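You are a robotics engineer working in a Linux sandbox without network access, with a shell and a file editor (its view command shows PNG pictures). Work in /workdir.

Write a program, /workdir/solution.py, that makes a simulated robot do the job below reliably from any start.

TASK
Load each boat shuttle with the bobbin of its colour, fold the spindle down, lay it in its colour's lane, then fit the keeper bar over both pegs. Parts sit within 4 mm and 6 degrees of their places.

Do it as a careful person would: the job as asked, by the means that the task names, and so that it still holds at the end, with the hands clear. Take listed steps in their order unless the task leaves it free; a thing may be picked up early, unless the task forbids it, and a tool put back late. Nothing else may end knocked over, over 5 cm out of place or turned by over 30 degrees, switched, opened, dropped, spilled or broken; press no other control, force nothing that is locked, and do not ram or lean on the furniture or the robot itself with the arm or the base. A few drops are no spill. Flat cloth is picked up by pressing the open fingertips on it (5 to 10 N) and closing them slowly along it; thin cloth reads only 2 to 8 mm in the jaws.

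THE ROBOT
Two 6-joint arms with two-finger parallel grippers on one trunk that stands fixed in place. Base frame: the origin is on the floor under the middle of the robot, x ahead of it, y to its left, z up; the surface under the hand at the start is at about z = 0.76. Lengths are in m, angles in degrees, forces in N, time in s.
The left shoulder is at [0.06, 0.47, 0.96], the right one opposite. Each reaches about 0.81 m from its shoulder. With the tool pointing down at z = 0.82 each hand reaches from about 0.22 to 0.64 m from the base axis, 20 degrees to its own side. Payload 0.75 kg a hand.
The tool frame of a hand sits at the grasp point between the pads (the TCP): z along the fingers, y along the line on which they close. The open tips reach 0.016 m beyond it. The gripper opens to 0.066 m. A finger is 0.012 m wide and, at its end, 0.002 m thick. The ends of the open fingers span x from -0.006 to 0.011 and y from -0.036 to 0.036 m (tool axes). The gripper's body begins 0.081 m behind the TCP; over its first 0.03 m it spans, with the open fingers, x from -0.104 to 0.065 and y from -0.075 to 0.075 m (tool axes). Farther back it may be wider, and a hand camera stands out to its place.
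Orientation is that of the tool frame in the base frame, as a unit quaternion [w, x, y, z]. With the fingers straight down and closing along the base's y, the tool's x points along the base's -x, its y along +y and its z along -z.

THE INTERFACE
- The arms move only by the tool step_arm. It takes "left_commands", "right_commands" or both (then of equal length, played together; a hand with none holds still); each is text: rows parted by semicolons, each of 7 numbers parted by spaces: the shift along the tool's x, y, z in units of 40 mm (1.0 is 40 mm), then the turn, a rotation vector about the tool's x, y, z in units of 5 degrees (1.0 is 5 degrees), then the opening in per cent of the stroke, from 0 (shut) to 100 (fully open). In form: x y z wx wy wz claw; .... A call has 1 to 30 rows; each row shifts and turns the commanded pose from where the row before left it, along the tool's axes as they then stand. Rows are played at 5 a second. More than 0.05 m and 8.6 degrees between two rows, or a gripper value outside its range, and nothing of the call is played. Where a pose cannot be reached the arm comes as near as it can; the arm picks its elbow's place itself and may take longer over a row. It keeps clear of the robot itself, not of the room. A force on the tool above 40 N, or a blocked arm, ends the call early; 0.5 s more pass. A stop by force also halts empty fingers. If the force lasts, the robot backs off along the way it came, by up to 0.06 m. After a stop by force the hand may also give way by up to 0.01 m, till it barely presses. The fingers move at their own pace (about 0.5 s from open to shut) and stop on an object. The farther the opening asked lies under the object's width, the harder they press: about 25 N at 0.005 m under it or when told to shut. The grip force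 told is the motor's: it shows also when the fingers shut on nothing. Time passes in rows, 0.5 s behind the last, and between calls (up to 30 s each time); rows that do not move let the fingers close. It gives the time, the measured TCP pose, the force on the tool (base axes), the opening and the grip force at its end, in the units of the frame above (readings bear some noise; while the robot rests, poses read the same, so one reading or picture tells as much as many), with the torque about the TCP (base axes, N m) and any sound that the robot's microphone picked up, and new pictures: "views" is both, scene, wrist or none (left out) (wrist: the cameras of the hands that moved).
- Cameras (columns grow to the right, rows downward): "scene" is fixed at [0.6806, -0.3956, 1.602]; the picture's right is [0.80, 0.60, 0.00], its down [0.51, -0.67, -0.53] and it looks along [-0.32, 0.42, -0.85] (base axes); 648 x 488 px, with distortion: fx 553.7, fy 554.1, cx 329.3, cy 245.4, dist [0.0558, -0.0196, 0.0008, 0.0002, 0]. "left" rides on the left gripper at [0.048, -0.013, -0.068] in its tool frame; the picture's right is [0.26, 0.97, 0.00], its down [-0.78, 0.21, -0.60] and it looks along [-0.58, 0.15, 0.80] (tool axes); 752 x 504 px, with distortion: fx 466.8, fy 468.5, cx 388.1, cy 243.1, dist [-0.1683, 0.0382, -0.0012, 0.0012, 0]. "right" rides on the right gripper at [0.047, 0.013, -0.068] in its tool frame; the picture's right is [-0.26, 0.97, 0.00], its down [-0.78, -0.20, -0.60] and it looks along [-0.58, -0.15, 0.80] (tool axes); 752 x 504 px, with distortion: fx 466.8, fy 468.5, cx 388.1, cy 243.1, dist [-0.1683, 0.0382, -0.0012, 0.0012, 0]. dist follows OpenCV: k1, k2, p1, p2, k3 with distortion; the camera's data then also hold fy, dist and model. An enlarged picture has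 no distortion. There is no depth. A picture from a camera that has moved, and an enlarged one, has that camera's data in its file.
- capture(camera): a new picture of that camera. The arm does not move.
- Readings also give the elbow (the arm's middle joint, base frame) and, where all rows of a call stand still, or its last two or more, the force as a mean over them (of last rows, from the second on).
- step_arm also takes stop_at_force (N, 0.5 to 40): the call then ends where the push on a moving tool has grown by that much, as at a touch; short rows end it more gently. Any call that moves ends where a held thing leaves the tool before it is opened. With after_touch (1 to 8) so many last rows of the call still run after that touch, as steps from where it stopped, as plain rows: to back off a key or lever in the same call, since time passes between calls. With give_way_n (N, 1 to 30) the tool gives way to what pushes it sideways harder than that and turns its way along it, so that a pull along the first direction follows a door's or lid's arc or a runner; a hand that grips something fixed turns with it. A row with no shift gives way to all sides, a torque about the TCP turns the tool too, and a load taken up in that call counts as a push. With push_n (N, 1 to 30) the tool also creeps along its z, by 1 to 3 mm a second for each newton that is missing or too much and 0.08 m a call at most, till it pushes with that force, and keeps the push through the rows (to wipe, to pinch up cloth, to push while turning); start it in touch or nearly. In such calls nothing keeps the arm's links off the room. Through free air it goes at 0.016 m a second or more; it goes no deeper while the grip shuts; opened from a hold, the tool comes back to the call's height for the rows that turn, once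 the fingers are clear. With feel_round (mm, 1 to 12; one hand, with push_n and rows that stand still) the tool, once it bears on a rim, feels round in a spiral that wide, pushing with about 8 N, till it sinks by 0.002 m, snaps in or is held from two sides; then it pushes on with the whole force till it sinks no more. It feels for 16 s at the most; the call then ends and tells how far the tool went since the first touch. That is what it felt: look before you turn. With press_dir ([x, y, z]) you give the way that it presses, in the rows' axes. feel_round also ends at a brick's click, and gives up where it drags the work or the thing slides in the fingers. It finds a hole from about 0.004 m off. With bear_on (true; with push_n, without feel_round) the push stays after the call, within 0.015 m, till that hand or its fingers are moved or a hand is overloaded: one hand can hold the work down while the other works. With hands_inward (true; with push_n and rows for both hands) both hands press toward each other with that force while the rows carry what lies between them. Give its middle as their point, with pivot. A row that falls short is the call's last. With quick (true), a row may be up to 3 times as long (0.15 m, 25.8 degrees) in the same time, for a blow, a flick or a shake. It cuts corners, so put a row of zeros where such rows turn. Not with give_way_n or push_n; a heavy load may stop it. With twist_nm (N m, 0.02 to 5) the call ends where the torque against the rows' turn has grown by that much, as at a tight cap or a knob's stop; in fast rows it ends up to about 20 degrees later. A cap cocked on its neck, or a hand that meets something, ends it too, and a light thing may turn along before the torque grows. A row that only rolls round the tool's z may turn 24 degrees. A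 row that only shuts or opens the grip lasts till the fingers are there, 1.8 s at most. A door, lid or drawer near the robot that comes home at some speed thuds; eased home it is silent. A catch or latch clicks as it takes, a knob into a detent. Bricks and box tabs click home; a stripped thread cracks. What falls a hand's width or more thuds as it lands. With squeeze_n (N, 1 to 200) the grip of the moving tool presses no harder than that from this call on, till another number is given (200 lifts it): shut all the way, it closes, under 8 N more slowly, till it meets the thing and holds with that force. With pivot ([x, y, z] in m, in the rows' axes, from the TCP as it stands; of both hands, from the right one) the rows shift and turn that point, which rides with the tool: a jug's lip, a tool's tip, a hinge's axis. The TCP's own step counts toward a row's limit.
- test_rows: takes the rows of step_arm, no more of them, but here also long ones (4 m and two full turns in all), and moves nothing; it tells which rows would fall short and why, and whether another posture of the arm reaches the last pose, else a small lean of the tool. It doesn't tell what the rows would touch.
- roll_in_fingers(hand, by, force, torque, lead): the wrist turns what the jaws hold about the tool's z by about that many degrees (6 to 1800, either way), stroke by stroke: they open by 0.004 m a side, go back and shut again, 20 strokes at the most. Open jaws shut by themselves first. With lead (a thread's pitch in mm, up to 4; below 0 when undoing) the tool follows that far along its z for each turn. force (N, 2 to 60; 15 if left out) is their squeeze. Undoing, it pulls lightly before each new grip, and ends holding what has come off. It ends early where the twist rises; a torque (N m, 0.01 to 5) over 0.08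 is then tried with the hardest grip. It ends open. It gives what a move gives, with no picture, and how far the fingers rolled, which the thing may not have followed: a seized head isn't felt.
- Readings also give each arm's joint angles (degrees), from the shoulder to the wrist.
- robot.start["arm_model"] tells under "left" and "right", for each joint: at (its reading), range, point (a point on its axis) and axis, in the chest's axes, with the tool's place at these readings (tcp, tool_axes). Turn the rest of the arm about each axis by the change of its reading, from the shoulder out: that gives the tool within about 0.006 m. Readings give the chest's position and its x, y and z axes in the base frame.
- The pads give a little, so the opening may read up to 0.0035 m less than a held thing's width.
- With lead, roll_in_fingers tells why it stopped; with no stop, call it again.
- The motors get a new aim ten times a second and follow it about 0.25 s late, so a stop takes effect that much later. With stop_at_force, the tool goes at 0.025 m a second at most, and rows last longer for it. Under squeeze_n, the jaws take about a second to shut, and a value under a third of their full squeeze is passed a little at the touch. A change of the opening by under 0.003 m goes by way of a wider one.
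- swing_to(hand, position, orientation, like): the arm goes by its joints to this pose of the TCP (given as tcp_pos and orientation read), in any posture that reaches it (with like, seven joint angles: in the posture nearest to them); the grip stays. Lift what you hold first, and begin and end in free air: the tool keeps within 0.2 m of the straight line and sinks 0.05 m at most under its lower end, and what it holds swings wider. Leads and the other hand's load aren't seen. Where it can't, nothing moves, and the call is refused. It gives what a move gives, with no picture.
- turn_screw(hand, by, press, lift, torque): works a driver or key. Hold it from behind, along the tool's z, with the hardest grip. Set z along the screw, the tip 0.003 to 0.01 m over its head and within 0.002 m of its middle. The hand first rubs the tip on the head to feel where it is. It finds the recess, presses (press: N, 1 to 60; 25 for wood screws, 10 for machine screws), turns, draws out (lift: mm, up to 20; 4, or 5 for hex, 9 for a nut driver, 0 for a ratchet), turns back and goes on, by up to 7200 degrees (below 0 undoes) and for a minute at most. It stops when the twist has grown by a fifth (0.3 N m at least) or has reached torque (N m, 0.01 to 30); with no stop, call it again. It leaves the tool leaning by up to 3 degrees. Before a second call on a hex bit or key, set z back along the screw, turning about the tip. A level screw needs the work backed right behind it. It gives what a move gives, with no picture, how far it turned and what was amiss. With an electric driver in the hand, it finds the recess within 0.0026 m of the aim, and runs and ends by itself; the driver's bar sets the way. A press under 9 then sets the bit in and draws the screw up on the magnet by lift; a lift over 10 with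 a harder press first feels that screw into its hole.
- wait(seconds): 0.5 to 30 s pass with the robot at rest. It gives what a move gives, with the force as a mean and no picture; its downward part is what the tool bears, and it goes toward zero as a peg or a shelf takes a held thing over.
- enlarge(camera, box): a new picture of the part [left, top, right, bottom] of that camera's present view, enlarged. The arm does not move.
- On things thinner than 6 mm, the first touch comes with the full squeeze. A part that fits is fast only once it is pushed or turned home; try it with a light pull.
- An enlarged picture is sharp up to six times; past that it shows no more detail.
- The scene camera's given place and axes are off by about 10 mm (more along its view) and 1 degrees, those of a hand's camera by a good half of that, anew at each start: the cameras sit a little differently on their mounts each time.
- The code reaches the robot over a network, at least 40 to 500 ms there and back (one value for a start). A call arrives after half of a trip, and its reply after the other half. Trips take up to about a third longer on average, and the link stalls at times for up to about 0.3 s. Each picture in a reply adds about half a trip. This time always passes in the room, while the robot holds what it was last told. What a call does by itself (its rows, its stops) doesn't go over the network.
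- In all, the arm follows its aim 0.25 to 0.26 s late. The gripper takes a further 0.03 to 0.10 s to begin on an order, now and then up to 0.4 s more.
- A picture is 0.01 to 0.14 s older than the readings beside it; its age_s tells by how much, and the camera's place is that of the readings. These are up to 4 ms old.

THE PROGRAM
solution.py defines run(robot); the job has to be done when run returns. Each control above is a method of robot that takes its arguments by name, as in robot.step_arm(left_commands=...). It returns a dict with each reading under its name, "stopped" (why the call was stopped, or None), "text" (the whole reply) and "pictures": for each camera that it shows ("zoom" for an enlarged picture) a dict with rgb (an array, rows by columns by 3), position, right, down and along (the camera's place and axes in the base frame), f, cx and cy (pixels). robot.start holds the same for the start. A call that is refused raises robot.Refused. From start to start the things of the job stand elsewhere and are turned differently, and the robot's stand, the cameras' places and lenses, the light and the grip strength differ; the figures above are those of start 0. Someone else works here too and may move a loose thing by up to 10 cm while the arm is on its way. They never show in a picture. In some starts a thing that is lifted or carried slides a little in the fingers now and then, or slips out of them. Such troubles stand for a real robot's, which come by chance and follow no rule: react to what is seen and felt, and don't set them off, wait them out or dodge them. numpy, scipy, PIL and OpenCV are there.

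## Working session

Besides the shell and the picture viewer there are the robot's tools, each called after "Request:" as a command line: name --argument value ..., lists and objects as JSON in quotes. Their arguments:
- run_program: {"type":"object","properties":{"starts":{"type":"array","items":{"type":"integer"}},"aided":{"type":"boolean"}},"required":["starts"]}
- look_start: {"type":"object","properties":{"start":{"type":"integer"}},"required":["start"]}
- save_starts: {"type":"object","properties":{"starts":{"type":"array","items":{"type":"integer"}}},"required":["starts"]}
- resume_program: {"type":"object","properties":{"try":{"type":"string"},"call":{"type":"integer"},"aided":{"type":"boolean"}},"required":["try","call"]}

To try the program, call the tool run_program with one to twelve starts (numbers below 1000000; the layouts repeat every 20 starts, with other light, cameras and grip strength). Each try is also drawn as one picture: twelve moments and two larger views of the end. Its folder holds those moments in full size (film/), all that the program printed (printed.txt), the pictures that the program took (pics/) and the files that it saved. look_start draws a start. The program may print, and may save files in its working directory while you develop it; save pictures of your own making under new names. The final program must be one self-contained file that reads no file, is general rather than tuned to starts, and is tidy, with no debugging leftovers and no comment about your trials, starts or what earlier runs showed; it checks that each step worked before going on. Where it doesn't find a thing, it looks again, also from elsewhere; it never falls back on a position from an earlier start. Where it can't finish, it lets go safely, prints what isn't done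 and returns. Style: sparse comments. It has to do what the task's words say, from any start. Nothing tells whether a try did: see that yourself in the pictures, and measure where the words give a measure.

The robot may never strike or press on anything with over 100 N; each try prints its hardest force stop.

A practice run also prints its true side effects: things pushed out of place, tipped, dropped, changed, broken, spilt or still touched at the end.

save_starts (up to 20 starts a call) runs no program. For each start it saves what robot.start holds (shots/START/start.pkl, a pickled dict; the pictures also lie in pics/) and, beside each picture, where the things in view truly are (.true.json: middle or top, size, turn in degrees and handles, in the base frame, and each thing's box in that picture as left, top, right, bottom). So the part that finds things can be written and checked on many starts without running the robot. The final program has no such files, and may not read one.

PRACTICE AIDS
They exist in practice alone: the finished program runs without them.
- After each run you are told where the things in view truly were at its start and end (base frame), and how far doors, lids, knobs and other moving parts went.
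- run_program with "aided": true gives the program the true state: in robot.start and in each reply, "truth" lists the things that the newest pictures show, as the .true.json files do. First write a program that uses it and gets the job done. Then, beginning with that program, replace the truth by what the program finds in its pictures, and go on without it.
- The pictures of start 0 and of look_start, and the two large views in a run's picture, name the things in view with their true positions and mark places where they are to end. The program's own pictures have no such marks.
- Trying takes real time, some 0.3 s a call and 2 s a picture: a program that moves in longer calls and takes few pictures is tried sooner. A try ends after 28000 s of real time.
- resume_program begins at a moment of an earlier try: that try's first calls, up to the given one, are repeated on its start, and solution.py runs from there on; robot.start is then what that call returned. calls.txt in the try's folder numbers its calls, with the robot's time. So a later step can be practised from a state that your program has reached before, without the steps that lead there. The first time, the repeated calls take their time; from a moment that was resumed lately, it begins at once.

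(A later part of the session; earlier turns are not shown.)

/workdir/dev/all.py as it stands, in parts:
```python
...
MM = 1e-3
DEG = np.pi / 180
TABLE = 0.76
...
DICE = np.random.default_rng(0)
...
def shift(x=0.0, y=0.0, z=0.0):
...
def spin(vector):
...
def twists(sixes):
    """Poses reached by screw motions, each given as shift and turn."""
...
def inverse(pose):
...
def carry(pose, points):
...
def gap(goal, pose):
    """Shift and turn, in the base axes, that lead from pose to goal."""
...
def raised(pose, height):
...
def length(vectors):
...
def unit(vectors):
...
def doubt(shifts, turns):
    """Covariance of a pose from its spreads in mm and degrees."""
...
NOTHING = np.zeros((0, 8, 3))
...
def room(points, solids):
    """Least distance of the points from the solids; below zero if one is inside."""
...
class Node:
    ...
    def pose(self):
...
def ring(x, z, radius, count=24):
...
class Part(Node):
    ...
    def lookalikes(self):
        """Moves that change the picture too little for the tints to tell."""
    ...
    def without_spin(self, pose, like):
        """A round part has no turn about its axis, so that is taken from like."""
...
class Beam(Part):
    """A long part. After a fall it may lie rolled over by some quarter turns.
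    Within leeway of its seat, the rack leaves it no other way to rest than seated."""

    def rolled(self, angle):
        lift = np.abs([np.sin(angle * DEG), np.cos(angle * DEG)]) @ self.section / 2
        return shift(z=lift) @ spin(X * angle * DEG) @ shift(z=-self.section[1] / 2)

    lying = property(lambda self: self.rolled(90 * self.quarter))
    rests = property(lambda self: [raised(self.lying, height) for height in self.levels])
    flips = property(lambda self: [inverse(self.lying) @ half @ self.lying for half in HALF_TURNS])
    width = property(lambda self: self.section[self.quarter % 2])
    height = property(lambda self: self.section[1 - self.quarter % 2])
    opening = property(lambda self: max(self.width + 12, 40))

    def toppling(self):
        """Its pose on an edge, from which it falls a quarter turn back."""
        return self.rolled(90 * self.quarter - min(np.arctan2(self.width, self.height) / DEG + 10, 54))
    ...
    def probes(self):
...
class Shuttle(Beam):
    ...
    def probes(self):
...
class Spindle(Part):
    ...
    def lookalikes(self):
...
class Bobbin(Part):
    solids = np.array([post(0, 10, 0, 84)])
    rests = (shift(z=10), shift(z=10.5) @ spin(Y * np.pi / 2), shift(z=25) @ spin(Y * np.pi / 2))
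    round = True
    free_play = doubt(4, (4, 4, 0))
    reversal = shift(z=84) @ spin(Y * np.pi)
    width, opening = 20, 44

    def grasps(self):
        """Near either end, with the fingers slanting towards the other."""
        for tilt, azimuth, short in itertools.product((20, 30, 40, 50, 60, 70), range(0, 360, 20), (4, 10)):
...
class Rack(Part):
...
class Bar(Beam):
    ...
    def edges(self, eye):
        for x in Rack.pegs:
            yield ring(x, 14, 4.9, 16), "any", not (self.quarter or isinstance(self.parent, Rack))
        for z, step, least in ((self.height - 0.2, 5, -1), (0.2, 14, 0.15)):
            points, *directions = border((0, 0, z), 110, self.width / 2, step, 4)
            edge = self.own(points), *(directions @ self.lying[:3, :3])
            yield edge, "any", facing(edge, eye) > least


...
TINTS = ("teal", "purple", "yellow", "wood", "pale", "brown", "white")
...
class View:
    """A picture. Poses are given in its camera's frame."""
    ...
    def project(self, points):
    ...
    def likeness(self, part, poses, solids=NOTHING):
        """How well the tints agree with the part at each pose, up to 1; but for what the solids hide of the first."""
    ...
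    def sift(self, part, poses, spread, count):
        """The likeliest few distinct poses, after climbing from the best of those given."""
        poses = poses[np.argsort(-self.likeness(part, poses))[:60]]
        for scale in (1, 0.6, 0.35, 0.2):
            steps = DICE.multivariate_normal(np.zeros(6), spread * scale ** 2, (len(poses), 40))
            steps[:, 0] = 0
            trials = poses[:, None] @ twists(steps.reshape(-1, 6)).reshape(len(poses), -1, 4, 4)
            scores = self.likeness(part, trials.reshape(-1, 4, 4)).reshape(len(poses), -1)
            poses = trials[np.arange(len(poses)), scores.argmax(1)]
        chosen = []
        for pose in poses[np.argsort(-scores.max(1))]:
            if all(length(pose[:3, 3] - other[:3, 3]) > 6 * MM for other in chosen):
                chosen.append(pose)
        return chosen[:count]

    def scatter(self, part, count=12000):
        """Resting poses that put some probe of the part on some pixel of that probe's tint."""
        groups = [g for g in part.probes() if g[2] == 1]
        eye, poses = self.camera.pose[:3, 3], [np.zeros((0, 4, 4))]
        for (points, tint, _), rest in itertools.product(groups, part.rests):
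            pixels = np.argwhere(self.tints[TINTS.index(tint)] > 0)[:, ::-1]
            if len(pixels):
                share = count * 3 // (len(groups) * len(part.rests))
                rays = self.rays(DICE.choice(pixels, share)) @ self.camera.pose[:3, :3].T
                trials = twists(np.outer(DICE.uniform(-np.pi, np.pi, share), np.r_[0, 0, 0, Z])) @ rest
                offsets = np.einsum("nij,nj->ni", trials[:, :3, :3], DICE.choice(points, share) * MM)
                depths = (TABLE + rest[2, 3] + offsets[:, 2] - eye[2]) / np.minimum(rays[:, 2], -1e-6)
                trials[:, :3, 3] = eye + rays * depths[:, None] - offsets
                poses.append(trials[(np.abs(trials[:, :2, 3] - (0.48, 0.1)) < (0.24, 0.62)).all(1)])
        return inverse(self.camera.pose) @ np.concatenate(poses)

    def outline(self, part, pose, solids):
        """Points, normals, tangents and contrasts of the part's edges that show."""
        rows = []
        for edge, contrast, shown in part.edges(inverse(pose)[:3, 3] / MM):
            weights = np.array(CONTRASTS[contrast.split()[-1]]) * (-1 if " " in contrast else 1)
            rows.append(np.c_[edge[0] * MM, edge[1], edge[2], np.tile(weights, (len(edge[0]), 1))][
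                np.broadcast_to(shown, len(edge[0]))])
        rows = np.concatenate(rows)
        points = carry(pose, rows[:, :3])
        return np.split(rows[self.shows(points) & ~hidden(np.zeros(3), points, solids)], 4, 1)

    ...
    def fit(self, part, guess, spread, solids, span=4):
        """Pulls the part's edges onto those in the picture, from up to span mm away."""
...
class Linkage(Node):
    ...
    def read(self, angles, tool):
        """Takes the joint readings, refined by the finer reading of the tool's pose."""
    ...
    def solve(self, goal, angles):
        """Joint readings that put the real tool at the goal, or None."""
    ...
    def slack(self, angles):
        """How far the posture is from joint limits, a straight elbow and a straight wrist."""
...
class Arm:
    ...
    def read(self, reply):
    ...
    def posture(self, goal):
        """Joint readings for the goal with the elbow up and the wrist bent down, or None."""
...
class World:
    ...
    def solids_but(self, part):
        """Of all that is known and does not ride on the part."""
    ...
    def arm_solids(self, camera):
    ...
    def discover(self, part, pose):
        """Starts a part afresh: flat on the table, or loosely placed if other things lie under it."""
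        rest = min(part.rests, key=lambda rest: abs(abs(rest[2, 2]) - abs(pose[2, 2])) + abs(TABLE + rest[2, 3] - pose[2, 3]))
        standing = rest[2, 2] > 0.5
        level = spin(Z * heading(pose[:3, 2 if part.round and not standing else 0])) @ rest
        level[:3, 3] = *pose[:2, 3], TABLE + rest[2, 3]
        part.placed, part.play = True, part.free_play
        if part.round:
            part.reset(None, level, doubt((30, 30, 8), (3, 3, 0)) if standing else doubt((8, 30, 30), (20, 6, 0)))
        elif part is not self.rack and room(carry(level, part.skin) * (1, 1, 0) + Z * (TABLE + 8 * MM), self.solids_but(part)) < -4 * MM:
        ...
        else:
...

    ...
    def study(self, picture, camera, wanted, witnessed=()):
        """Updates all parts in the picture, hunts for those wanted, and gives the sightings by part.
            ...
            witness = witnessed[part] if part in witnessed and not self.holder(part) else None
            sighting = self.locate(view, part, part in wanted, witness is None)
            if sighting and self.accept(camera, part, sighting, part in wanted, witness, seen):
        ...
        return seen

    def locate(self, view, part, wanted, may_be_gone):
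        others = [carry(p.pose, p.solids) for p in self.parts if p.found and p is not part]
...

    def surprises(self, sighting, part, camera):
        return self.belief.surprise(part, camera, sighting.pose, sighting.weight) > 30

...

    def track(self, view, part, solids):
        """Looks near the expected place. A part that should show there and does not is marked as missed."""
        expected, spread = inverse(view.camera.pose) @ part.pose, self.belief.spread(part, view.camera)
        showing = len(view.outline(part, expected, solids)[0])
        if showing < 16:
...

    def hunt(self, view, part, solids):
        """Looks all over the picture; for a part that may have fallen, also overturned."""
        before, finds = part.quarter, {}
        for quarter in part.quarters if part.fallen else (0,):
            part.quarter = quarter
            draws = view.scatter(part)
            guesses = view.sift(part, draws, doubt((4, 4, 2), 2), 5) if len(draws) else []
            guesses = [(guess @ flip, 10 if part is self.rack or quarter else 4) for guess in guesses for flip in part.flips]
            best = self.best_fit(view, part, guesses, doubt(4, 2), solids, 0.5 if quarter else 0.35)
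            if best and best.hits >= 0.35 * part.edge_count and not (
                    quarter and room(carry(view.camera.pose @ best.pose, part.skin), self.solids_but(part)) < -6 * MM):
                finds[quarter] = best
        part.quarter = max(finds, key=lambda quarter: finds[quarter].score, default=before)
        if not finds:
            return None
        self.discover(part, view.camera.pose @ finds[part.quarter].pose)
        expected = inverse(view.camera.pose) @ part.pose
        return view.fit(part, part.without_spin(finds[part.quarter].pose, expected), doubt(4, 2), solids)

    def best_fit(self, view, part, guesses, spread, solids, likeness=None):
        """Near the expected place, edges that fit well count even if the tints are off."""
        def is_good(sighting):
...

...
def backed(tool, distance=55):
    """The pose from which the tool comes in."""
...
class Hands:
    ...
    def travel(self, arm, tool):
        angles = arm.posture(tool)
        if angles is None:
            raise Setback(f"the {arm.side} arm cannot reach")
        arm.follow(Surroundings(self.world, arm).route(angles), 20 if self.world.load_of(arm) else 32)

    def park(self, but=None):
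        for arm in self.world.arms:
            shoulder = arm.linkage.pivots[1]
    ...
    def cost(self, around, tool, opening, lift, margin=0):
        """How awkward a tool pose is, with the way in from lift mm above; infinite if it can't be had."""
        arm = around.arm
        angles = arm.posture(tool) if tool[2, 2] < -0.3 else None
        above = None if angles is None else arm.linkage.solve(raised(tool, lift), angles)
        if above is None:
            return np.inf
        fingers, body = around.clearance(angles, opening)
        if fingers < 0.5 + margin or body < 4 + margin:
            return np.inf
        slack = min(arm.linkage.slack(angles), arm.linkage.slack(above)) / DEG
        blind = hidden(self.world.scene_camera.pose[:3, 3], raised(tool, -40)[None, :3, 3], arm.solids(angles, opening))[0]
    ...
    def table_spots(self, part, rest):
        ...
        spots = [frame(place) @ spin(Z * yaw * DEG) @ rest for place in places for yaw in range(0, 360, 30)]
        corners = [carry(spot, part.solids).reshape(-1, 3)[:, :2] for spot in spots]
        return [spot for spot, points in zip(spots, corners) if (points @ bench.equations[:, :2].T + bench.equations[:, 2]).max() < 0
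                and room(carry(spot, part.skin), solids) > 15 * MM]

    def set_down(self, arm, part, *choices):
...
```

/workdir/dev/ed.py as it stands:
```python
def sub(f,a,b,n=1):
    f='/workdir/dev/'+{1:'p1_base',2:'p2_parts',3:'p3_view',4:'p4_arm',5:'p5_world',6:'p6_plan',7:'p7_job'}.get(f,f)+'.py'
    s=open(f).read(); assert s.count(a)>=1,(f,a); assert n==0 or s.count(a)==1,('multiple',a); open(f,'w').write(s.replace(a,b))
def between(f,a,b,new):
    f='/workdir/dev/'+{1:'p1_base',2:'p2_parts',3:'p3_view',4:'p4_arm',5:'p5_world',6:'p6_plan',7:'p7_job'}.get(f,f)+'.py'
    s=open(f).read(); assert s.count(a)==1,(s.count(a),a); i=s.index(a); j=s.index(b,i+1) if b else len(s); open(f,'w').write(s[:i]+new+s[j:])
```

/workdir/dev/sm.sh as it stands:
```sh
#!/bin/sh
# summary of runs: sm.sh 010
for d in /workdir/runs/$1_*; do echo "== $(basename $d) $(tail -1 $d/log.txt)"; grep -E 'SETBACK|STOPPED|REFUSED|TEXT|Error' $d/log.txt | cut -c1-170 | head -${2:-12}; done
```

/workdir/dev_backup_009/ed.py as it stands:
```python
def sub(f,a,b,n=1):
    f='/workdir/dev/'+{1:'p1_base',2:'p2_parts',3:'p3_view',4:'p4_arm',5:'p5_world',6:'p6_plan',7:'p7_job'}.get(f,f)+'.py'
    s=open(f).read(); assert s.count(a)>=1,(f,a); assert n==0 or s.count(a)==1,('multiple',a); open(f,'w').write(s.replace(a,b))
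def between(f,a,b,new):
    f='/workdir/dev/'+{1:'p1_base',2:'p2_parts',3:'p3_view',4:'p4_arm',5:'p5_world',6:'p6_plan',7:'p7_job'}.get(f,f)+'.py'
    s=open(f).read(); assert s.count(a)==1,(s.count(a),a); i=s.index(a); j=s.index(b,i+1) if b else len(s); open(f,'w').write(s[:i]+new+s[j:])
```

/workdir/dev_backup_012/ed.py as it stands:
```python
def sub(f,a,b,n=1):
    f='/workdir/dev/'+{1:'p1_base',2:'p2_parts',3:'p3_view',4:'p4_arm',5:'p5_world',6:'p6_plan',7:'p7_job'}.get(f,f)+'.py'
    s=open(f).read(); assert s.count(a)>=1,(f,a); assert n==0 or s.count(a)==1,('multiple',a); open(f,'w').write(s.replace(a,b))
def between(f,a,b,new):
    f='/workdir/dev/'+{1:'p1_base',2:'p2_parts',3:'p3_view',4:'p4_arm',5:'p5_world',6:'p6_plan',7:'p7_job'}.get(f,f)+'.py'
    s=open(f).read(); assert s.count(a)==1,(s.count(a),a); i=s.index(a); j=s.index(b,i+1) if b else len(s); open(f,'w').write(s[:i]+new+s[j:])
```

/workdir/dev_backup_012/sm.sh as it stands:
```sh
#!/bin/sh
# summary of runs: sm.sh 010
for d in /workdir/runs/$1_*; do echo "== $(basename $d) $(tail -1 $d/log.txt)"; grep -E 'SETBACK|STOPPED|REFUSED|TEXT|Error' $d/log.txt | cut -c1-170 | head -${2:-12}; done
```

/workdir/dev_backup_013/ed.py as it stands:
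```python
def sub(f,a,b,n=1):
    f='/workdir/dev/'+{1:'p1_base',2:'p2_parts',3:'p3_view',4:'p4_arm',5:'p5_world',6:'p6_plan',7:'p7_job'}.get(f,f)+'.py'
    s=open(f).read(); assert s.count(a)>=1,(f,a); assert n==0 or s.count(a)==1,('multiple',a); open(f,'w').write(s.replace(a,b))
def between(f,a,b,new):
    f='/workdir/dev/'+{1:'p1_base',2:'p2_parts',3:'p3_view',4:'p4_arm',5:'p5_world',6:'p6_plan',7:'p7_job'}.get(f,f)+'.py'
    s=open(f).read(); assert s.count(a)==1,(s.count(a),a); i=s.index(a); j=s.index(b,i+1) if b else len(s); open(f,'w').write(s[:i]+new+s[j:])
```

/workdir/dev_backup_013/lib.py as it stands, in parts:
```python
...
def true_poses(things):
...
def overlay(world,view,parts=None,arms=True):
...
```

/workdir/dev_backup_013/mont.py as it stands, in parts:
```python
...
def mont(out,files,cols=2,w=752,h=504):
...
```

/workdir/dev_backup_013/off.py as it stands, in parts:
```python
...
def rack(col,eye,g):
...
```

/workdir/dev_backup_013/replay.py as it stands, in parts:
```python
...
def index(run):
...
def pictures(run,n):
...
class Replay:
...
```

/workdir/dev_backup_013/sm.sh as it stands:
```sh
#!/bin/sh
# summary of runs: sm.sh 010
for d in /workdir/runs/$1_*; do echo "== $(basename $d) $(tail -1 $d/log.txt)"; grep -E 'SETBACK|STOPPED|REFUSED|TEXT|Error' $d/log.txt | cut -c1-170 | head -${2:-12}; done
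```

```bash
cd /workdir && dev/sm.sh 014 | cut -c1-150; grep -n -E 'INFEAS' -A2 runs/014_*/log.txt | cut -c1-250 | head; grep -n -B7 -m1 'SETBACK' runs/014_start37/log.txt | cut -c1-200; awk '/fit_bar/{f=1} f' runs/014_start37/log.txt | cut -c1-170 | head -50
```

```text
== 014_start19 298   573 END cpu 101 pics 147
== 014_start28 324   516 END cpu 109 pics 162
== 014_start32 302   519 END cpu 111 pics 149
== 014_start37 487   898 END cpu 213 pics 271
138   230 SETBACK pick the left arm cannot reach
146   245 SETBACK pick the left arm cannot reach
207   343 SETBACK pick the left arm cannot reach
214   357 SETBACK pick the left arm cannot reach
221   371 SETBACK pick the left arm cannot reach
314   522 SETBACK pick the fingers missed the bar
346   585 SETBACK pick the fingers did not get round the bar
379   663 SETBACK pick the fingers did not get round the bar
414   738 SETBACK pick the fingers missed the bar
447   818 SETBACK pick the fingers did not get round the bar
480   888 SETBACK pick the fingers missed the bar
== 014_start38 288   475 END cpu 97 pics 142
== 014_start39 312   496 END cpu 102 pics 150
== 014_start4 317   501 END cpu 118 pics 154
208   325 STOPPED stopped in row 1 (left hand): the held thing left the tool; the commanded pose is now the measured one
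208   325 SETBACK pick the left arm stopped: stopped in row 1 (left hand): the held thing left the tool; the commanded pose is now the measured one
== 014_start40 308   539 END cpu 101 pics 150
109-135   230   pic scene tesh[117/120 x0 0.3mm 0.2d] tebo[35/36 x12 0.7mm 0.4d]
110-135   230 folded 89.70935998362216 [ 0.98  0.34 12.31]
111-135   230 load purple
112-136   230   pic scene push[122/125 x0 0.2mm 0.1d]
113-137   230   pic scene push[123/125 x0 0.2mm 0.1d]
114-138   230   pic scene pubo[39/39 x0!65 2.0mm 0.9d]
115-138   230 pick left purple bobbin purple shuttle
116:138   230 SETBACK pick the left arm cannot reach
300   497 fit_bar
301   497   pic scene ra[116/142 x1 0.5mm 0.1d]
302   497   pic scene  hid:ba
304   503   pic scene ba[101/135 x2 1.5mm 0.2d]
304   503 pass_over bar
304   503 pick right bar rack
306   510   pic scene ba[104/135 x5 0.4mm 0.2d]
307   512   pic right  hid:ba
309   515   pic right  MISS:ba
312   520   settle 3 [1.3  2.63 3.87]
313   521   grip (0,) -> 0.0 25.9 tilt 14 q [ 40.  30. 103. -13.  40.  52.]
314   522   grip (40,) -> 40.3 0.0 tilt 13 q [ 41.  31. 104. -13.  40.  52.]
314   522 SETBACK pick the fingers missed the bar
314   522 recover
317   528 OVERTURNED bar 1
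317   528   pic scene ra[181/201 x10 1.1mm 0.1d] yesh[124/126 x10 1.1mm 1.0d] tesh[109/126 x10 0.9mm 2.0d] push[126/126 x11 1.2mm 0.8d] yebo[34/34 x4 0.7mm 0.0d] tebo[34/
317   528 fit_bar
318   528   pic scene ra[173/202 x1 0.5mm 0.1d]
319   528 OVERTURNED bar 1
319   528   pic scene ba[81/102 x82NEW!429!332!184 32.6mm 14.2d]
319   528 turn_up bar
319   528 pick right bar bar
320   528   pic scene ra[171/200 x2 0.6mm 0.1d]
322   538   pic scene ra[180/201 x12 1.3mm 0.1d]
323   540   pic right ra[117/158 x11 2.0mm 0.1d]
325   544   pic scene ra[180/201 x9 1.1mm 0.1d]
326   546   pic right ra[96/132 x3 0.6mm 0.1d]
328   550   pic scene ra[179/201 x7 1.0mm 0.1d]
329   552   pic right ra[84/94 x4 0.5mm 0.2d]
331   556   pic scene tesh[109/126 x7 0.7mm 2.0d]
332   558   pic right tesh[115/128 x4 0.5mm 1.2d]
334   562   pic scene tesh[107/126 x6 0.7mm 2.1d]
335   564   pic right tesh[126/126 x13 0.2mm 1.1d]
337   572   pic scene tesh[109/126 x6 0.6mm 2.1d]
338   574   pic right tesh[127/127 x1 0.3mm 0.1d] rej:ba[46/55!742]
340   577   pic scene ba[85/101 x13!3095 15.3mm 2.8d]
341   579   pic right  hid:ba
343   580   pic scene ba[88/102 x1 0.9mm 0.5d]
344   582   pic right  hid:ba
346   585   pic right ba[57/84 x5NEW 3.8mm 1.5d]
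346   585 SETBACK pick the fingers did not get round the bar
346   585 recover
349   593 OVERTURNED bar 1
349   593   pic scene ra[182/201 x6 0.8mm 0.1d] yesh[124/126 x6 0.9mm 1.0d] tesh[109/126 x7 0.7mm 2.1d] push[125/126 x4 0.8mm 0.9d] yebo[34/34 x6 0.7mm 0.1d] tebo[34/34 x
349   593 fit_bar
350   593   pic scene ra[174/202 x4 0.5mm 0.1d]
351   593 OVERTURNED bar 1
351   593   pic scene ba[76/101 x62NEW!439!340!179 4.6mm 15.8d]
351   593 turn_up bar
351   593 pick right bar bar
```

```bash
cd /workdir && C=3 W=620 python3 dev/mont.py v/a.png runs/014_start37/ov 304 306 307 309 319 340; grep -n ' ba\[\|:ba' runs/014_start37/log.txt | head -20 | sed 's/.*pic \([a-z]*\).*\(ba\[[^]]*\]\).*/\1 \2/' | tr '\n' ';'
```

```text
2:  3     6   pic scene ra[395/411 x3NEW 17.5mm 1.8d] yesh[126/126 x3NEW 6.3mm 1.3d] tesh[126/126 x5NEW 2.4mm 2.7d] push[125/126 x4NEW 2.4mm 2.8d] yebo[72/78 x1NEW 1.5mm 2.5d] tebo[76/79 x0NEW 4.4mm 0.4d] pubo[76/79 x0NEW 1.4mm 1.9d] hid:ba;5:  6     6   pic scene  hid:ba;6:  7     6   pic scene  MISS:ba;7:  8     6   pic scene  MISS:ba;8:  9     6   pic scene  MISS:ba;scene ba[67/84 x26NEW!87!75!50 22.1mm 2.2d];right ba[48/64!162];right ba[108/128!229];left ba[63/80!34];left ba[69/81!117];scene ba[84/108 x7 1.8mm 0.3d];scene ba[85/108 x5 1.6mm 0.2d];scene ba[83/109 x4 1.6mm 0.3d];scene ba[83/109 x3 1.5mm 0.3d];scene ba[85/108 x3 1.2mm 0.2d];274:302   497   pic scene  hid:ba;scene ba[101/135 x2 1.5mm 0.2d];scene ba[104/135 x5 0.4mm 0.2d];279:307   512   pic right  hid:ba;280:309   515   pic right  MISS:ba;
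```

View /workdir/v/a.png

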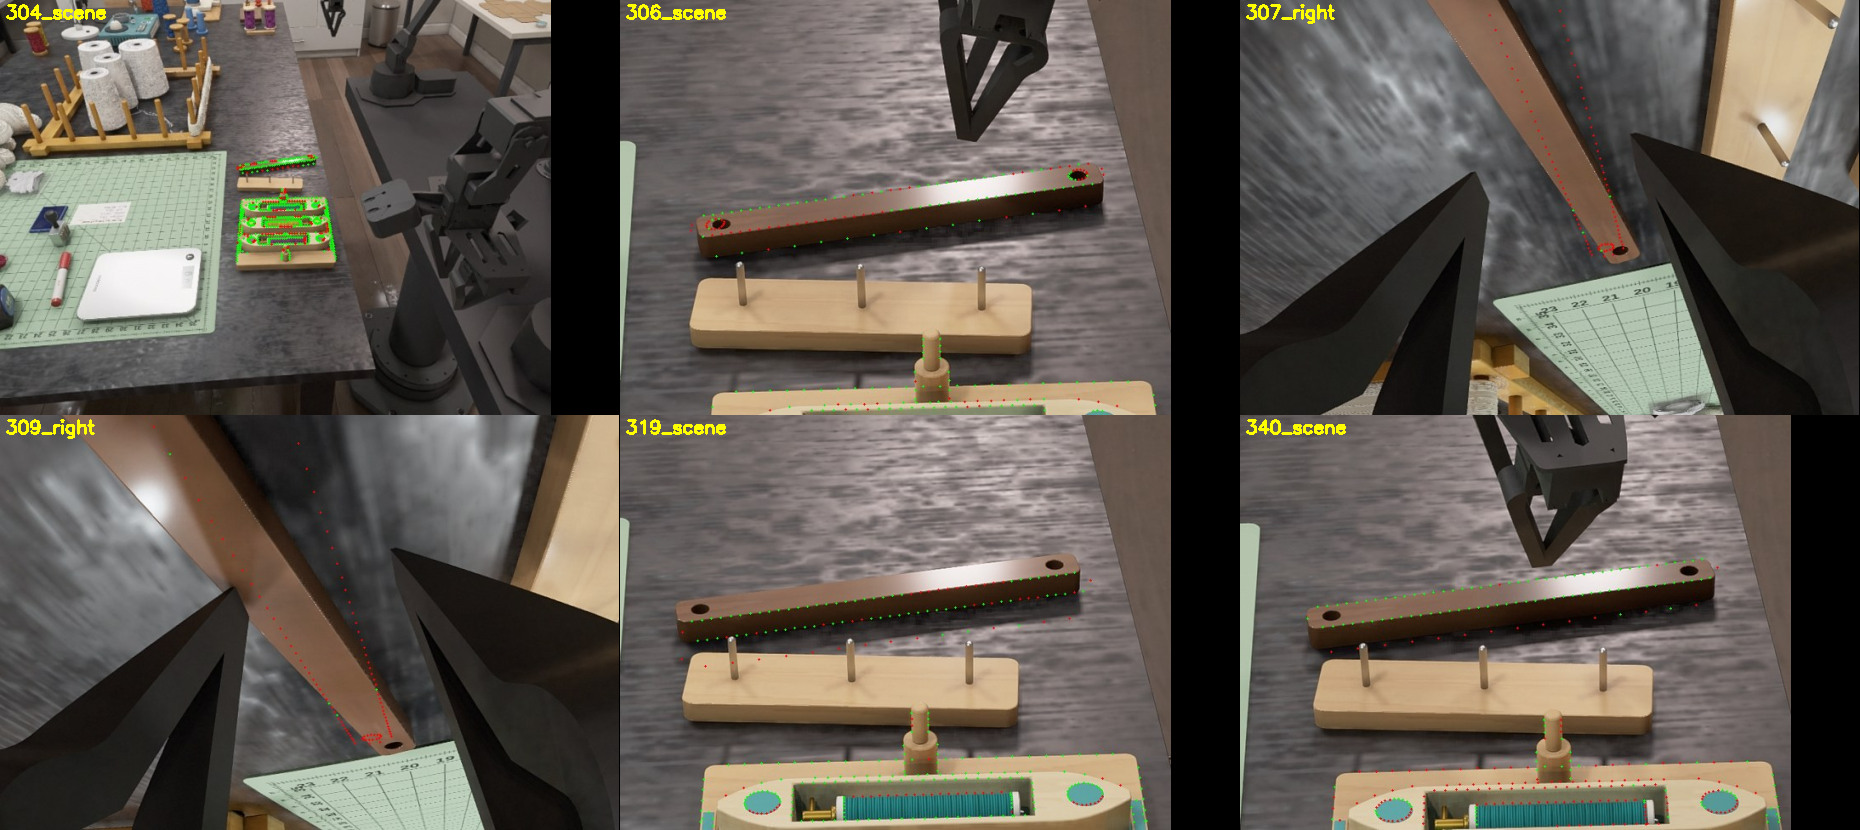

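```bash
cd /workdir && cat dev/t7.py; cat dev/t1.py; ls shots | wc -l; grep -h -A3 ' pick ' runs/01[34]_*/log.txt | grep -E 'pic (left|right)' | grep -cE 'hid:|MISS'; grep -h -A3 ' pick ' runs/01[34]_*/log.txt | grep -cE 'pic (left|right)';  grep -A3 ' pick ' runs/01[34]_*/log.txt | grep -E 'pic (left|right)' | grep -E 'hid:|MISS' | cut -c1-120
```

```text
# offline: t7.py RUN part n n n ... : fresh world; finds everything in first picture n, then hunts part in each picture
import sys,glob; sys.path.insert(0,'/workdir/dev')
from replay import *
from mont import mont
RUN,what,*ns=sys.argv[1:]; g=program(); globals().update({k:v for k,v in g.items() if k[0]!='_'})
R=Replay(RUN); w=World(R); part=[p for p in w.parts if p.name==what][0]; ims=[]
def upto(n):
    for name,kw,r in R.rec[:n+1][::-1]:
        if 'left_tcp_pos' in r:
            for a in w.arms: a.read(r)
            return
for i,n in enumerate(map(int,ns)):
    upto(n); (k,pic),=pictures(RUN,n).items(); cam={'left':w.arms[0].camera,'right':w.arms[1].camera}.get(k,w.scene_camera)
    if i==0: w.study(pic,cam,[p for p in w.loose if not p.round and p is not part])
    w.upset=True
    if cam is w.scene_camera: part.placed=False
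    t=time.time() if 0 else 0
    s=w.study(pic,cam,[part]).get(part)
    print(n,k,'q',part.quarter,s and (s.hits,s.points),part.pose[:3,3],[(t['centre'],t.get('yaw')) for t in R.rec[n][2].get('truth') or [] if all(x in t['name'] for x in what.split())][:1])
    ims.append(g['_overlay'](w,View(pic,cam,w.arm_solids(cam))))
mont('/workdir/v/a.png',ims,3,620,415)
from lib import *
ims=[]
for i in range(20):
    st=pickle.load(open(f'shots/{i}/start.pkl','rb')); w=World(Fake(st)); t=time.time()
    tr=true_poses(json.load(open(f'shots/{i}/pics/000_scene.true.json'))['things'])
    seen=w.study(st['pictures']['scene'],w.scene_camera,w.loose)
    s=''
    for p in w.loose:
        if p in seen and p.name in tr:
            g=gap(tr[p.name],p.pose); s+=' %s(%.0f,%.0f,%.0f;%.0f)'%(p.name[0]+p.name[-2],*g[:3]/MM,0 if p.round else g[5]/DEG)
        else: s+=' %s[%s]'%(p.name[0]+p.name[-2],'MISS' if p.name in tr else 'hid')
    print(i,'%.1fs'%(time.time()-t),s)
    ims.append(overlay(w,View(st['pictures']['scene'],w.scene_camera,w.arm_solids(w.scene_camera))))
mont('v/a.png',[ims[int(k)] for k in sys.argv[1:]],3,648,488)
20
16
334
runs/013_start13/log.txt-245   515   pic right  hid:ba
runs/013_start22/log.txt-235   408   pic left  hid:yesh
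runs/013_start28/log.txt-189   354   pic left  hid:push
runs/013_start28/log.txt-203   381   pic left  hid:push
runs/013_start29/log.txt-249   508   pic right  MISS:ba
runs/013_start30/log.txt-227   482   pic left rej:yebo[59/64!61] hid:yesh
runs/013_start30/log.txt-267   569   pic right rej:yesh[123/127!46] rej:tesh[80/93!67] rej:push[88/90!37] rej:tebo[40/40
runs/013_start4/log.txt-230   407   pic left  MISS:yesh
runs/013_start4/log.txt-240   429   pic left  MISS:yesh
runs/013_start4/log.txt-278   520   pic left  MISS:yesh
runs/013_start4/log.txt-285   539   pic left  MISS:yesh
runs/013_start4/log.txt-292   557   pic left  MISS:yesh
runs/013_start4/log.txt-299   576   pic left  MISS:yesh
runs/013_start4/log.txt-306   594   pic left  MISS:yesh
runs/014_start37/log.txt-307   512   pic right  hid:ba
runs/014_start37/log.txt-309   515   pic right  MISS:ba
```

```bash
cd /workdir && cat > dev/t11.py <<'EOF'
# first discovery on the first scan of recorded runs; errors relative to the rack
from lib import *
from replay import Replay,pictures,index
from multiprocessing import Pool
def one(run):
    R=Replay(run); w=World(R); n=min(n for n in index(run) if R.rec[n][0]=='capture')
    for name,kw,r in R.rec[:n+1][::-1]:
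        if 'left_tcp_pos' in r:
            for a in w.arms: a.read(r)
            break
    tr=true_poses(R.rec[n][2].get('truth') or [])
    if 'rack' not in tr: return run+' no truth',None
    pic=pictures(run,n)['scene']; t=time.time(); seen=w.study(pic,w.scene_camera,w.loose); s=''
    if w.rack not in seen: return run+' NO RACK',overlay(w,View(pic,w.scene_camera,w.arm_solids(w.scene_camera)),arms=False)
    fix=tr['rack']@inverse(w.rack.pose); fix=fix if fix[0,0]>0 else tr['rack']@spin(Z*np.pi)@inverse(w.rack.pose)
    for p in w.loose[1:]:
        k=p.name[0]+p.name[-2]
        if p in seen and p.name in tr:
            g=gap(tr[p.name],fix@p.pose)
            if length(g[:3])>7*MM or seen[p].share<.8: s+=' %s(%.0f,%.0f,%.0f;%.2f)'%(k,*g[:3]/MM,seen[p].share)
        elif p.name in tr: s+=' %s[MISS]'%k
    return (run+s if s else ''),overlay(w,View(pic,w.scene_camera,w.arm_solids(w.scene_camera)),arms=False)
runs=sys.argv[1:] or sorted({os.path.basename(d).split('_')[1]:os.path.basename(d) for d in sorted(glob.glob('/workdir/runs/0[1-9]?_*')) if os.path.exists(d+'/rec.pkl')}.values())
with Pool(2) as P: out=P.map(one,runs)
print(len(runs)); print('\n'.join(o[0] for o in out if o[0]))
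mont('/workdir/v/a.png',[o[1] for o in out if o[0] and o[1] is not None][:6],3,648,488)
EOF
time python3 dev/t11.py
```

```text
39
010_start10 ba(-7,-7,-4;0.92)
010_start2 yi(6,-1,4;0.67) ti(15,-1,4;0.88)
010_start7 NO RACK
011_start3 yi(2,13,6;0.94) ti(1,12,7;0.95) pi(-1,8,3;0.96)
011_start6 yi(4,4,4;0.96)
011_start9 yi(3,6,3;0.94) ba(-7,-23,-2;0.70)
012_start20 yl(5,-5,2;0.88)
012_start21 yl[MISS] yi(4,-8,3;0.94)
012_start23 yi(6,6,4;0.95)
012_start25 yl(2,-6,4;1.00) ba(-8,4,-5;0.82)
012_start26 ba(-2,-10,-6;0.86)
012_start27 yi(7,8,6;0.97) ti(3,5,4;0.97) pi(4,7,5;0.98)
013_start22 yi(3,11,5;0.95) ti(2,9,5;0.95) ba[MISS]
013_start30 yl(6,-5,3;0.96) ti(5,-3,5;0.80) ba(-9,-3,-4;0.88)
013_start35 yl[MISS] yi(6,2,4;0.85)
013_start36 yi(5,6,3;0.94)
014_start32 ti(4,6,4;0.95) pi(3,6,3;0.95) ba(3,-8,-2;0.88)
014_start37 yi(2,13,5;0.92) ti(1,7,3;0.96) pi(1,11,4;0.95) ba[MISS]
real	1m16.068s
user	2m15.334s
sys	0m11.308s
```

```bash
cd /workdir && C=3 python3 dev/t11.py 010_start7 011_start9 013_start22 014_start37 012_start21 013_start35 >/dev/null
```

```text
(no output)
```

View /workdir/v/a.png

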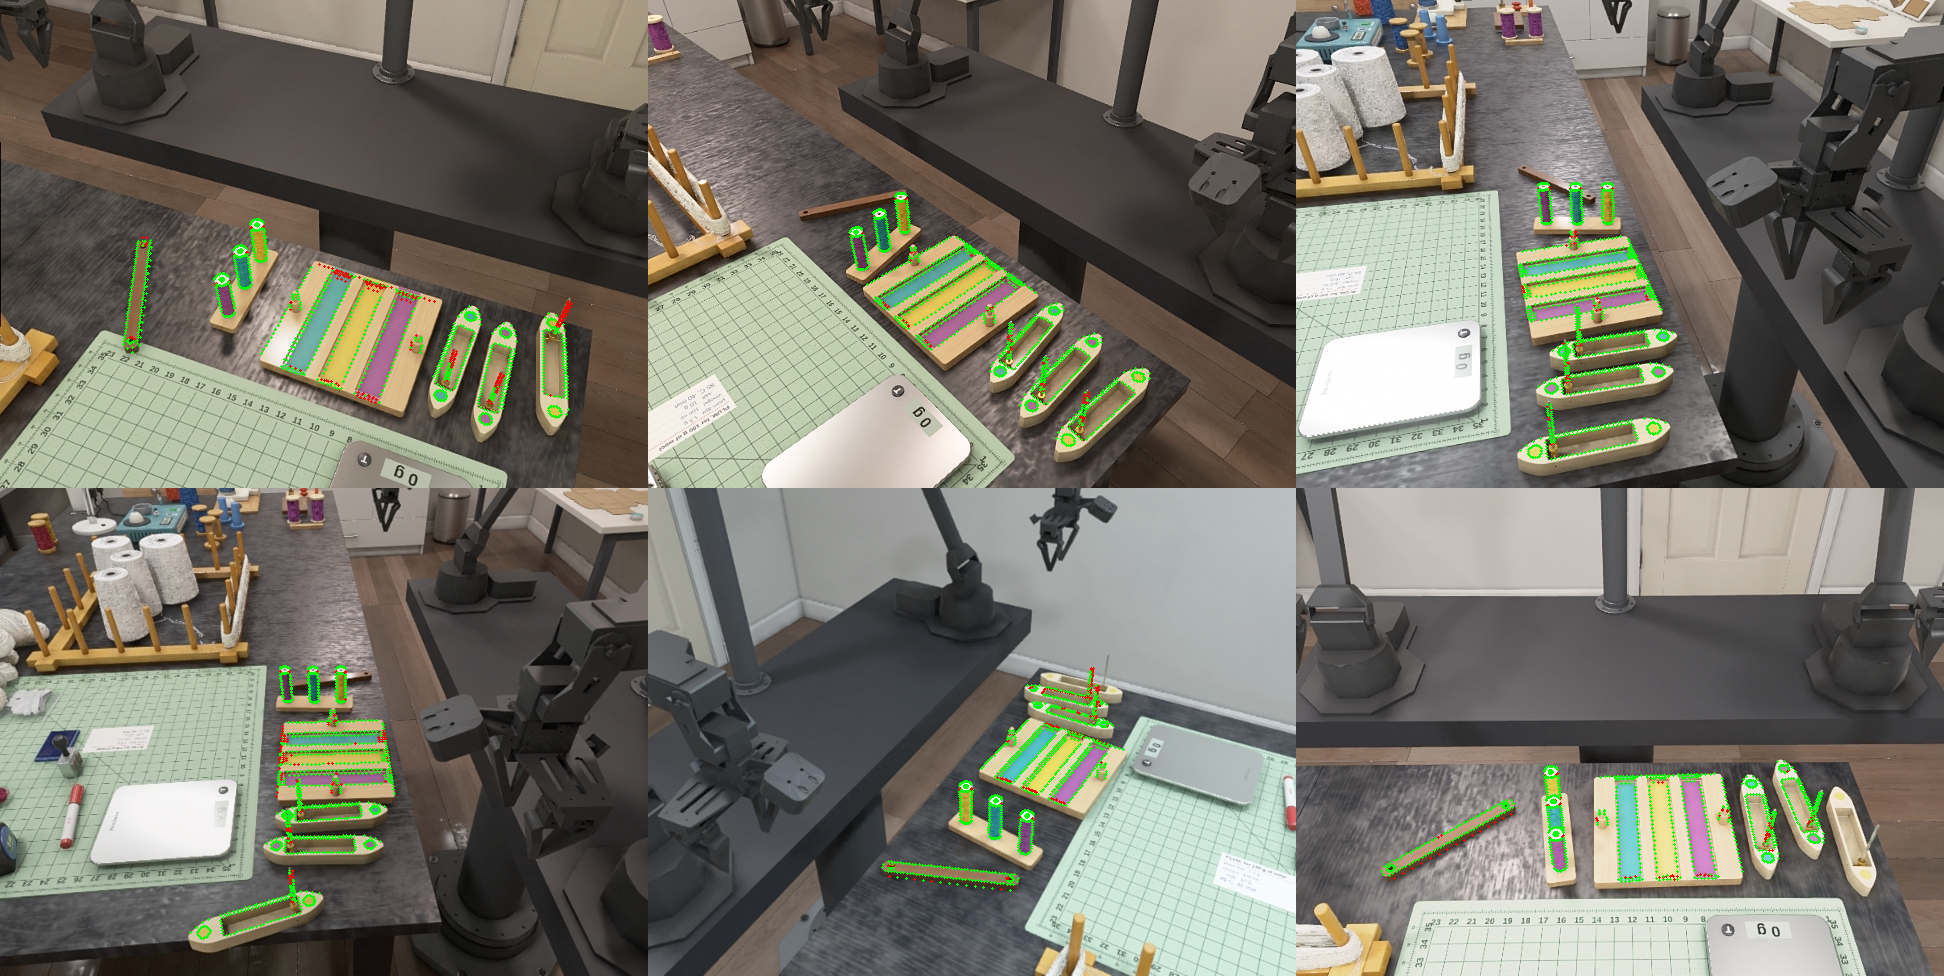

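```bash
cd /workdir/dev && cat > e3.py <<'EOF'
from ed import *
between(7,"        above = None if angles is None else","        fingers, body = around",'''        if angles is None:
            return np.inf
        postures = angles, arm.linkage.solve(raised(tool, lift), angles), arm.posture(backed(tool))
        if any(posture is None for posture in postures):
            return np.inf
''')
sub(7,"        slack = min(arm.linkage.slack(angles), arm.linkage.slack(above)) / DEG","        slack = min(map(arm.linkage.slack, postures)) / DEG")
sub(7,'''"""How awkward a tool pose is, with the way in from lift mm above; infinite if it can't be had."""''','''"""How awkward a tool pose is, with the ways to it from behind and from lift mm above; infinite if it can't be had."""''')
sub(2,"for height in self.levels])","for height in (self.levels if self.fallen else (0,))])")
sub(2,'''        for x in Rack.pegs:
            yield ring(x, 14, 4.9, 16), "any", not (self.quarter or isinstance(self.parent, Rack))
''','''        for x, z in itertools.product(Rack.pegs, (0, 14)):
            yield ring(x, z, 4.9, 16), "any", unit(eye - (x, 0, z))[2] * np.sign(z - 7) > 0.2 and not isinstance(self.parent, Rack)
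''')
between(5,"    def locate(self","    def surprises(",'''    def locate(self, view, part, wanted, vouched):
        others = [carry(p.pose, p.solids) for p in self.parts if p.found and p is not part]
        solids = carry(inverse(view.camera.pose), np.concatenate(others + [self.arm_solids(view.camera)]))
        best = self.track(view, part, solids) if part.found else None
        if best is None and vouched:
            best = self.track(view, part, solids, doubt(9, 2))
        elif best is None and wanted and part.parent is None and (part.missed or not part.found):
            best = self.hunt(view, part, solids)
        return best if best and best.hits >= (16 if wanted else 40) else None

''')
sub(5,"self.locate(view, part, part in wanted, witness is None)","self.locate(view, part, part in wanted, witness is not None)")
sub(5,"    def track(self, view, part, solids):","    def track(self, view, part, solids, more=0):")
sub(5,"self.belief.spread(part, view.camera)\n","self.belief.spread(part, view.camera) + more\n")
between(5,"    def hunt(self","    def best_fit(",'''    def hunt(self, view, part, solids):
        """Looks all over the picture; for a part that may have fallen, also overturned."""
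        before, finds, spread = part.quarter, {}, doubt(4, 2)
        for quarter in part.quarters if part.fallen else (0,):
            part.quarter, likeness = quarter, 0.5 if quarter else 0.3
            guesses = [guess for rest in part.rests for guess in view.sift(part, view.scatter(part, rest), doubt((4, 4, 2), 2), 3)]
            best = self.best_fit(view, part, itertools.product([guess @ flip for guess in guesses for flip in part.flips], (4, 10)),
                                 spread, solids, likeness)
            if best:
                best = self.best_fit(view, part, [(best.pose @ move, 4) for move in (np.eye(4), *part.lookalikes())], spread, solids, likeness)
            if best and best.hits >= 0.35 * part.edge_count and not (
                    quarter and room(carry(view.camera.pose @ best.pose, part.skin), self.solids_but(part)) < -6 * MM):
                finds[quarter] = best
        part.quarter = max(finds, key=lambda quarter: finds[quarter].score, default=before)
        if not finds:
            return None
        self.discover(part, view.camera.pose @ finds[part.quarter].pose)
        expected = inverse(view.camera.pose) @ part.pose
        return view.fit(part, part.without_spin(finds[part.quarter].pose, expected), spread, solids)

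''')
between(3,"    def scatter(self","    def outline(",'''    def scatter(self, part, rest, count=20000):
        """Poses, resting like rest, that put some probe of the part on some pixel of that probe's tint."""
        groups = [g for g in part.probes() if g[2] == 1]
        eye, poses = self.camera.pose[:3, 3], [np.zeros((0, 4, 4))]
        for points, tint, _ in groups:
            pixels = np.argwhere(self.tints[TINTS.index(tint)] > 0)[:, ::-1]
            if len(pixels):
                share = count // len(groups)
                rays = self.rays(DICE.choice(pixels, share)) @ self.camera.pose[:3, :3].T
                trials = twists(np.outer(DICE.uniform(-np.pi, np.pi, share), np.r_[0, 0, 0, Z])) @ rest
                offsets = np.einsum("nij,nj->ni", trials[:, :3, :3], DICE.choice(points, share) * MM)
                depths = (TABLE + rest[2, 3] + offsets[:, 2] - eye[2]) / np.minimum(rays[:, 2], -1e-6)
                trials[:, :3, 3] = eye + rays * depths[:, None] - offsets
                poses.append(trials[(np.abs(trials[:, :2, 3] - (0.48, 0.1)) < (0.24, 0.62)).all(1)])
        return inverse(self.camera.pose) @ np.concatenate(poses)

''')
sub(3,'''        poses = poses[np.argsort(-self.likeness(part, poses))[:60]]
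''','''        if not len(poses):
            return []
        poses = poses[np.argsort(-self.likeness(part, poses))[:60]]
''')
sub(7,'''        corners = [carry(spot, part.solids).reshape(-1, 3)[:, :2] for spot in spots]
        return [spot for spot, points in zip(spots, corners) if (points @ bench.equations[:, :2].T + bench.equations[:, 2]).max() < 0
                and room(carry(spot, part.skin), solids) > 15 * MM]
''','''
        def depth(points):
            return -(points.reshape(-1, 3)[:, :2] @ bench.equations[:, :2].T + bench.equations[:, 2]).max()

        return [spot for spot in spots if depth(spot[:3, 3]) > 45 * MM and depth(carry(spot, part.solids)) > 0
                and room(carry(spot, part.skin), solids) > 15 * MM]
''')
EOF
python3 e3.py; cd ..; ./mk.sh; time python3 dev/t11.py; python3 dev/t4.py 17
```

```text
1924 solution.py
39
010_start2 yi(3,-1,2;0.65) ti(14,-1,4;0.85)
010_start7 NO RACK
011_start12 yi(6,-3,3;0.96)
011_start3 yi(3,14,7;0.95) ti(1,8,4;0.94) pi(-1,8,4;0.96) ba[MISS]
011_start6 yi(4,4,5;0.96)
011_start9 yi(4,8,4;0.94) pi(2,6,4;0.97) ba(-16,-16,-0;0.69)
012_start20 yi(7,-2,3;0.95)
012_start21 yl[MISS]
012_start23 yi(5,5,2;0.96) ba(0,12,6;0.86)
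012_start24 yl[MISS] tl(1,-1,1;0.79)
012_start27 yi(6,7,5;0.97) ti(3,5,4;0.98)
013_start22 yi(3,8,3;0.95) ba[MISS]
013_start30 pi(6,-2,4;0.96)
013_start36 yi(5,6,3;0.95)
014_start32 yi(5,8,4;0.95) pi(3,6,3;0.96)
014_start37 yi(2,16,7;0.94) ti(1,8,3;0.96) pi(1,9,2;0.96) ba[MISS]
014_start39 yi(6,5,4;0.96) ti(5,4,4;0.98)
17 [30, 40, 60, (0, 26), (10, 26), (0, 0), None, ('R', 10, -26)] 130 9s
real	2m5.153s
user	3m56.430s
sys	0m5.620s
```

```bash
cd /workdir/dev && cat > e4.py <<'EOF'
from ed import *
between(5,"        if best is None and vouched:","        return best if best and best.hits",'''        if vouched:
            best = best or self.track(view, part, solids, doubt(9, 2))
        elif wanted and part.parent is None and (best.share < 0.8 if best else part.missed or not part.found):
            best = self.hunt(view, part, solids, best.score + 8 if best else 0) or best
''')
sub(5,"    def hunt(self, view, part, solids):","    def hunt(self, view, part, solids, least):")
sub(5,'"""Looks all over the picture; for a part that may have fallen, also overturned."""','"""Looks all over the picture for a fit that scores over least; for a part that may have fallen, also overturned."""')
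sub(5,"            if best and best.hits >= 0.35 * part.edge_count and not (","            if best and best.score > least and best.hits >= 0.35 * part.edge_count and not (")
sub(5,"doubt((30, 30, 8), (3, 3, 0)) if standing","doubt((30, 30, 8 if part.fallen else 3), (3, 3, 0)) if standing")
sub(2,"    rests = (shift(z=10), shift(z=10.5)","    rests = (shift(z=11), shift(z=10.5)")
EOF
python3 e4.py; cd ..; ./mk.sh; sed -i 's/    w.upset=True/    w.upset=True; part.fallen=bool(os.environ.get("F"))/' dev/t7.py; python3 dev/t7.py 014_start37 bar 3 6 7 8 9 304 306 319 340; F=1 python3 dev/t7.py 014_start37 bar 3 304 306 319 340 351
```

```text
1924 solution.py
3 scene q 0 None [0. 0. 0.] [([0.439, -0.197, 0.767], 8.0)]
6 scene q 0 None [0. 0. 0.] [([0.439, -0.197, 0.767], 8.0)]
7 zoom q 0 None [0. 0. 0.] [([0.439, -0.197, 0.767], 8.0)]
8 zoom q 0 None [0. 0. 0.] [([0.439, -0.197, 0.767], 8.0)]
9 zoom q 0 None [0. 0. 0.] [([0.439, -0.197, 0.767], 8.0)]
304 scene q 0 None [0. 0. 0.] [([0.439, -0.197, 0.767], 8.0)]
306 zoom q 0 None [0. 0. 0.] [([0.439, -0.197, 0.767], 8.0)]
319 zoom q 0 None [0. 0. 0.] [([0.445, -0.187, 0.767], 7.0)]
340 zoom q 0 None [0. 0. 0.] [([0.445, -0.187, 0.767], 7.0)]
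3 scene q 0 None [0. 0. 0.] [([0.439, -0.197, 0.767], 8.0)]
304 scene q 0 None [0. 0. 0.] [([0.439, -0.197, 0.767], 8.0)]
306 zoom q 0 None [0. 0. 0.] [([0.439, -0.197, 0.767], 8.0)]
319 zoom q 0 (np.int64(86), 135) [ 0.44 -0.17  0.76] [([0.445, -0.187, 0.767], 7.0)]
340 zoom q 0 (np.int64(103), 135) [ 0.42 -0.17  0.77] [([0.445, -0.187, 0.767], 7.0)]
351 zoom q 1 (np.int64(83), 133) [ 0.43 -0.14  0.78] [([0.445, -0.187, 0.767], 7.0)]
```

```bash
cd /workdir && cat > dev/t12.py <<'EOF'
# tint map and likeness at the true pose: t12.py part tint RUN:n ...
from lib import *
from replay import Replay,pictures,index
what,tint=sys.argv[1:3]; ims=[]
for item in sys.argv[3:]:
    run,n=item.split(':'); n=int(n); R=Replay(run); w=World(R); part=[p for p in w.parts if p.name==what][0]
    def upto(n):
        for name,kw,r in R.rec[:n+1][::-1]:
            if 'left_tcp_pos' in r:
                for a in w.arms: a.read(r)
                return
    n0=min(n for n in index(run) if R.rec[n][0]=='capture'); upto(n0); w.study(pictures(run,n0)['scene'],w.scene_camera,[p for p in w.loose if p is not part])
    tr0=true_poses(R.rec[n0][2]['truth']); fix=tr0['rack']@inverse(w.rack.pose); fix=fix if fix[0,0]>0 else tr0['rack']@spin(Z*np.pi)@inverse(w.rack.pose)
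    upto(n); (k,pic),=pictures(run,n).items(); cam=w.scene_camera; v=View(pic,cam,w.arm_solids(cam),np.median(w.tans[cam]))
    tr={**tr0,**true_poses(R.rec[n][2].get('truth') or [])}; P=inverse(cam.pose)@inverse(fix)@tr[what]; s=v.fit(part,P,doubt(4,2),NOTHING,10)
    pts=v.project(carry(s.pose,next(part.probes())[0]*MM)).astype(int).clip(0,v.size-1)
    print(item,'likeness',v.likeness(part,np.array([P,s.pose])),s.hits,s.points,np.round(v.hsv[pts[::2,1],pts[::2,0]]*(1,100,100)).astype(int).tolist())
    part.placed=True; part.local=cam.pose@s.pose
    ims+= [overlay(w,v,[part],False), np.repeat(((v.tints[TINTS.index(tint)]+1)*127).astype('u1')[...,None],3,2)]
mont('/workdir/v/a.png',ims,4,470,320)
EOF
python3 dev/t12.py bar brown 014_start37:306 014_start37:304 011_start9:6 013_start22:6
```

```text
014_start37:306 likeness [0.22 0.23] 121 135 [[17, 22, 63], [14, 3, 95], [8, 3, 93], [20, 28, 56], [19, 40, 46], [20, 41, 44], [21, 43, 46], [19, 27, 48], [21, 44, 47]]
014_start37:304 likeness [0.22 0.21] 110 135 [[18, 18, 61], [11, 5, 91], [13, 6, 83], [18, 25, 59], [19, 31, 50], [20, 35, 48], [19, 34, 45], [20, 37, 40], [19, 37, 41]]
011_start9:6 likeness [0.26 0.25] 111 135 [[21, 47, 37], [22, 51, 42], [21, 49, 40], [23, 50, 44], [22, 53, 46], [22, 47, 46], [22, 47, 47], [21, 50, 38], [21, 46, 47]]
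013_start22:6 likeness [0.4  0.34] 104 136 [[22, 13, 66], [46, 4, 91], [11, 10, 79], [16, 15, 71], [20, 26, 63], [20, 24, 61], [20, 29, 58], [19, 34, 45], [20, 29, 50]]
```

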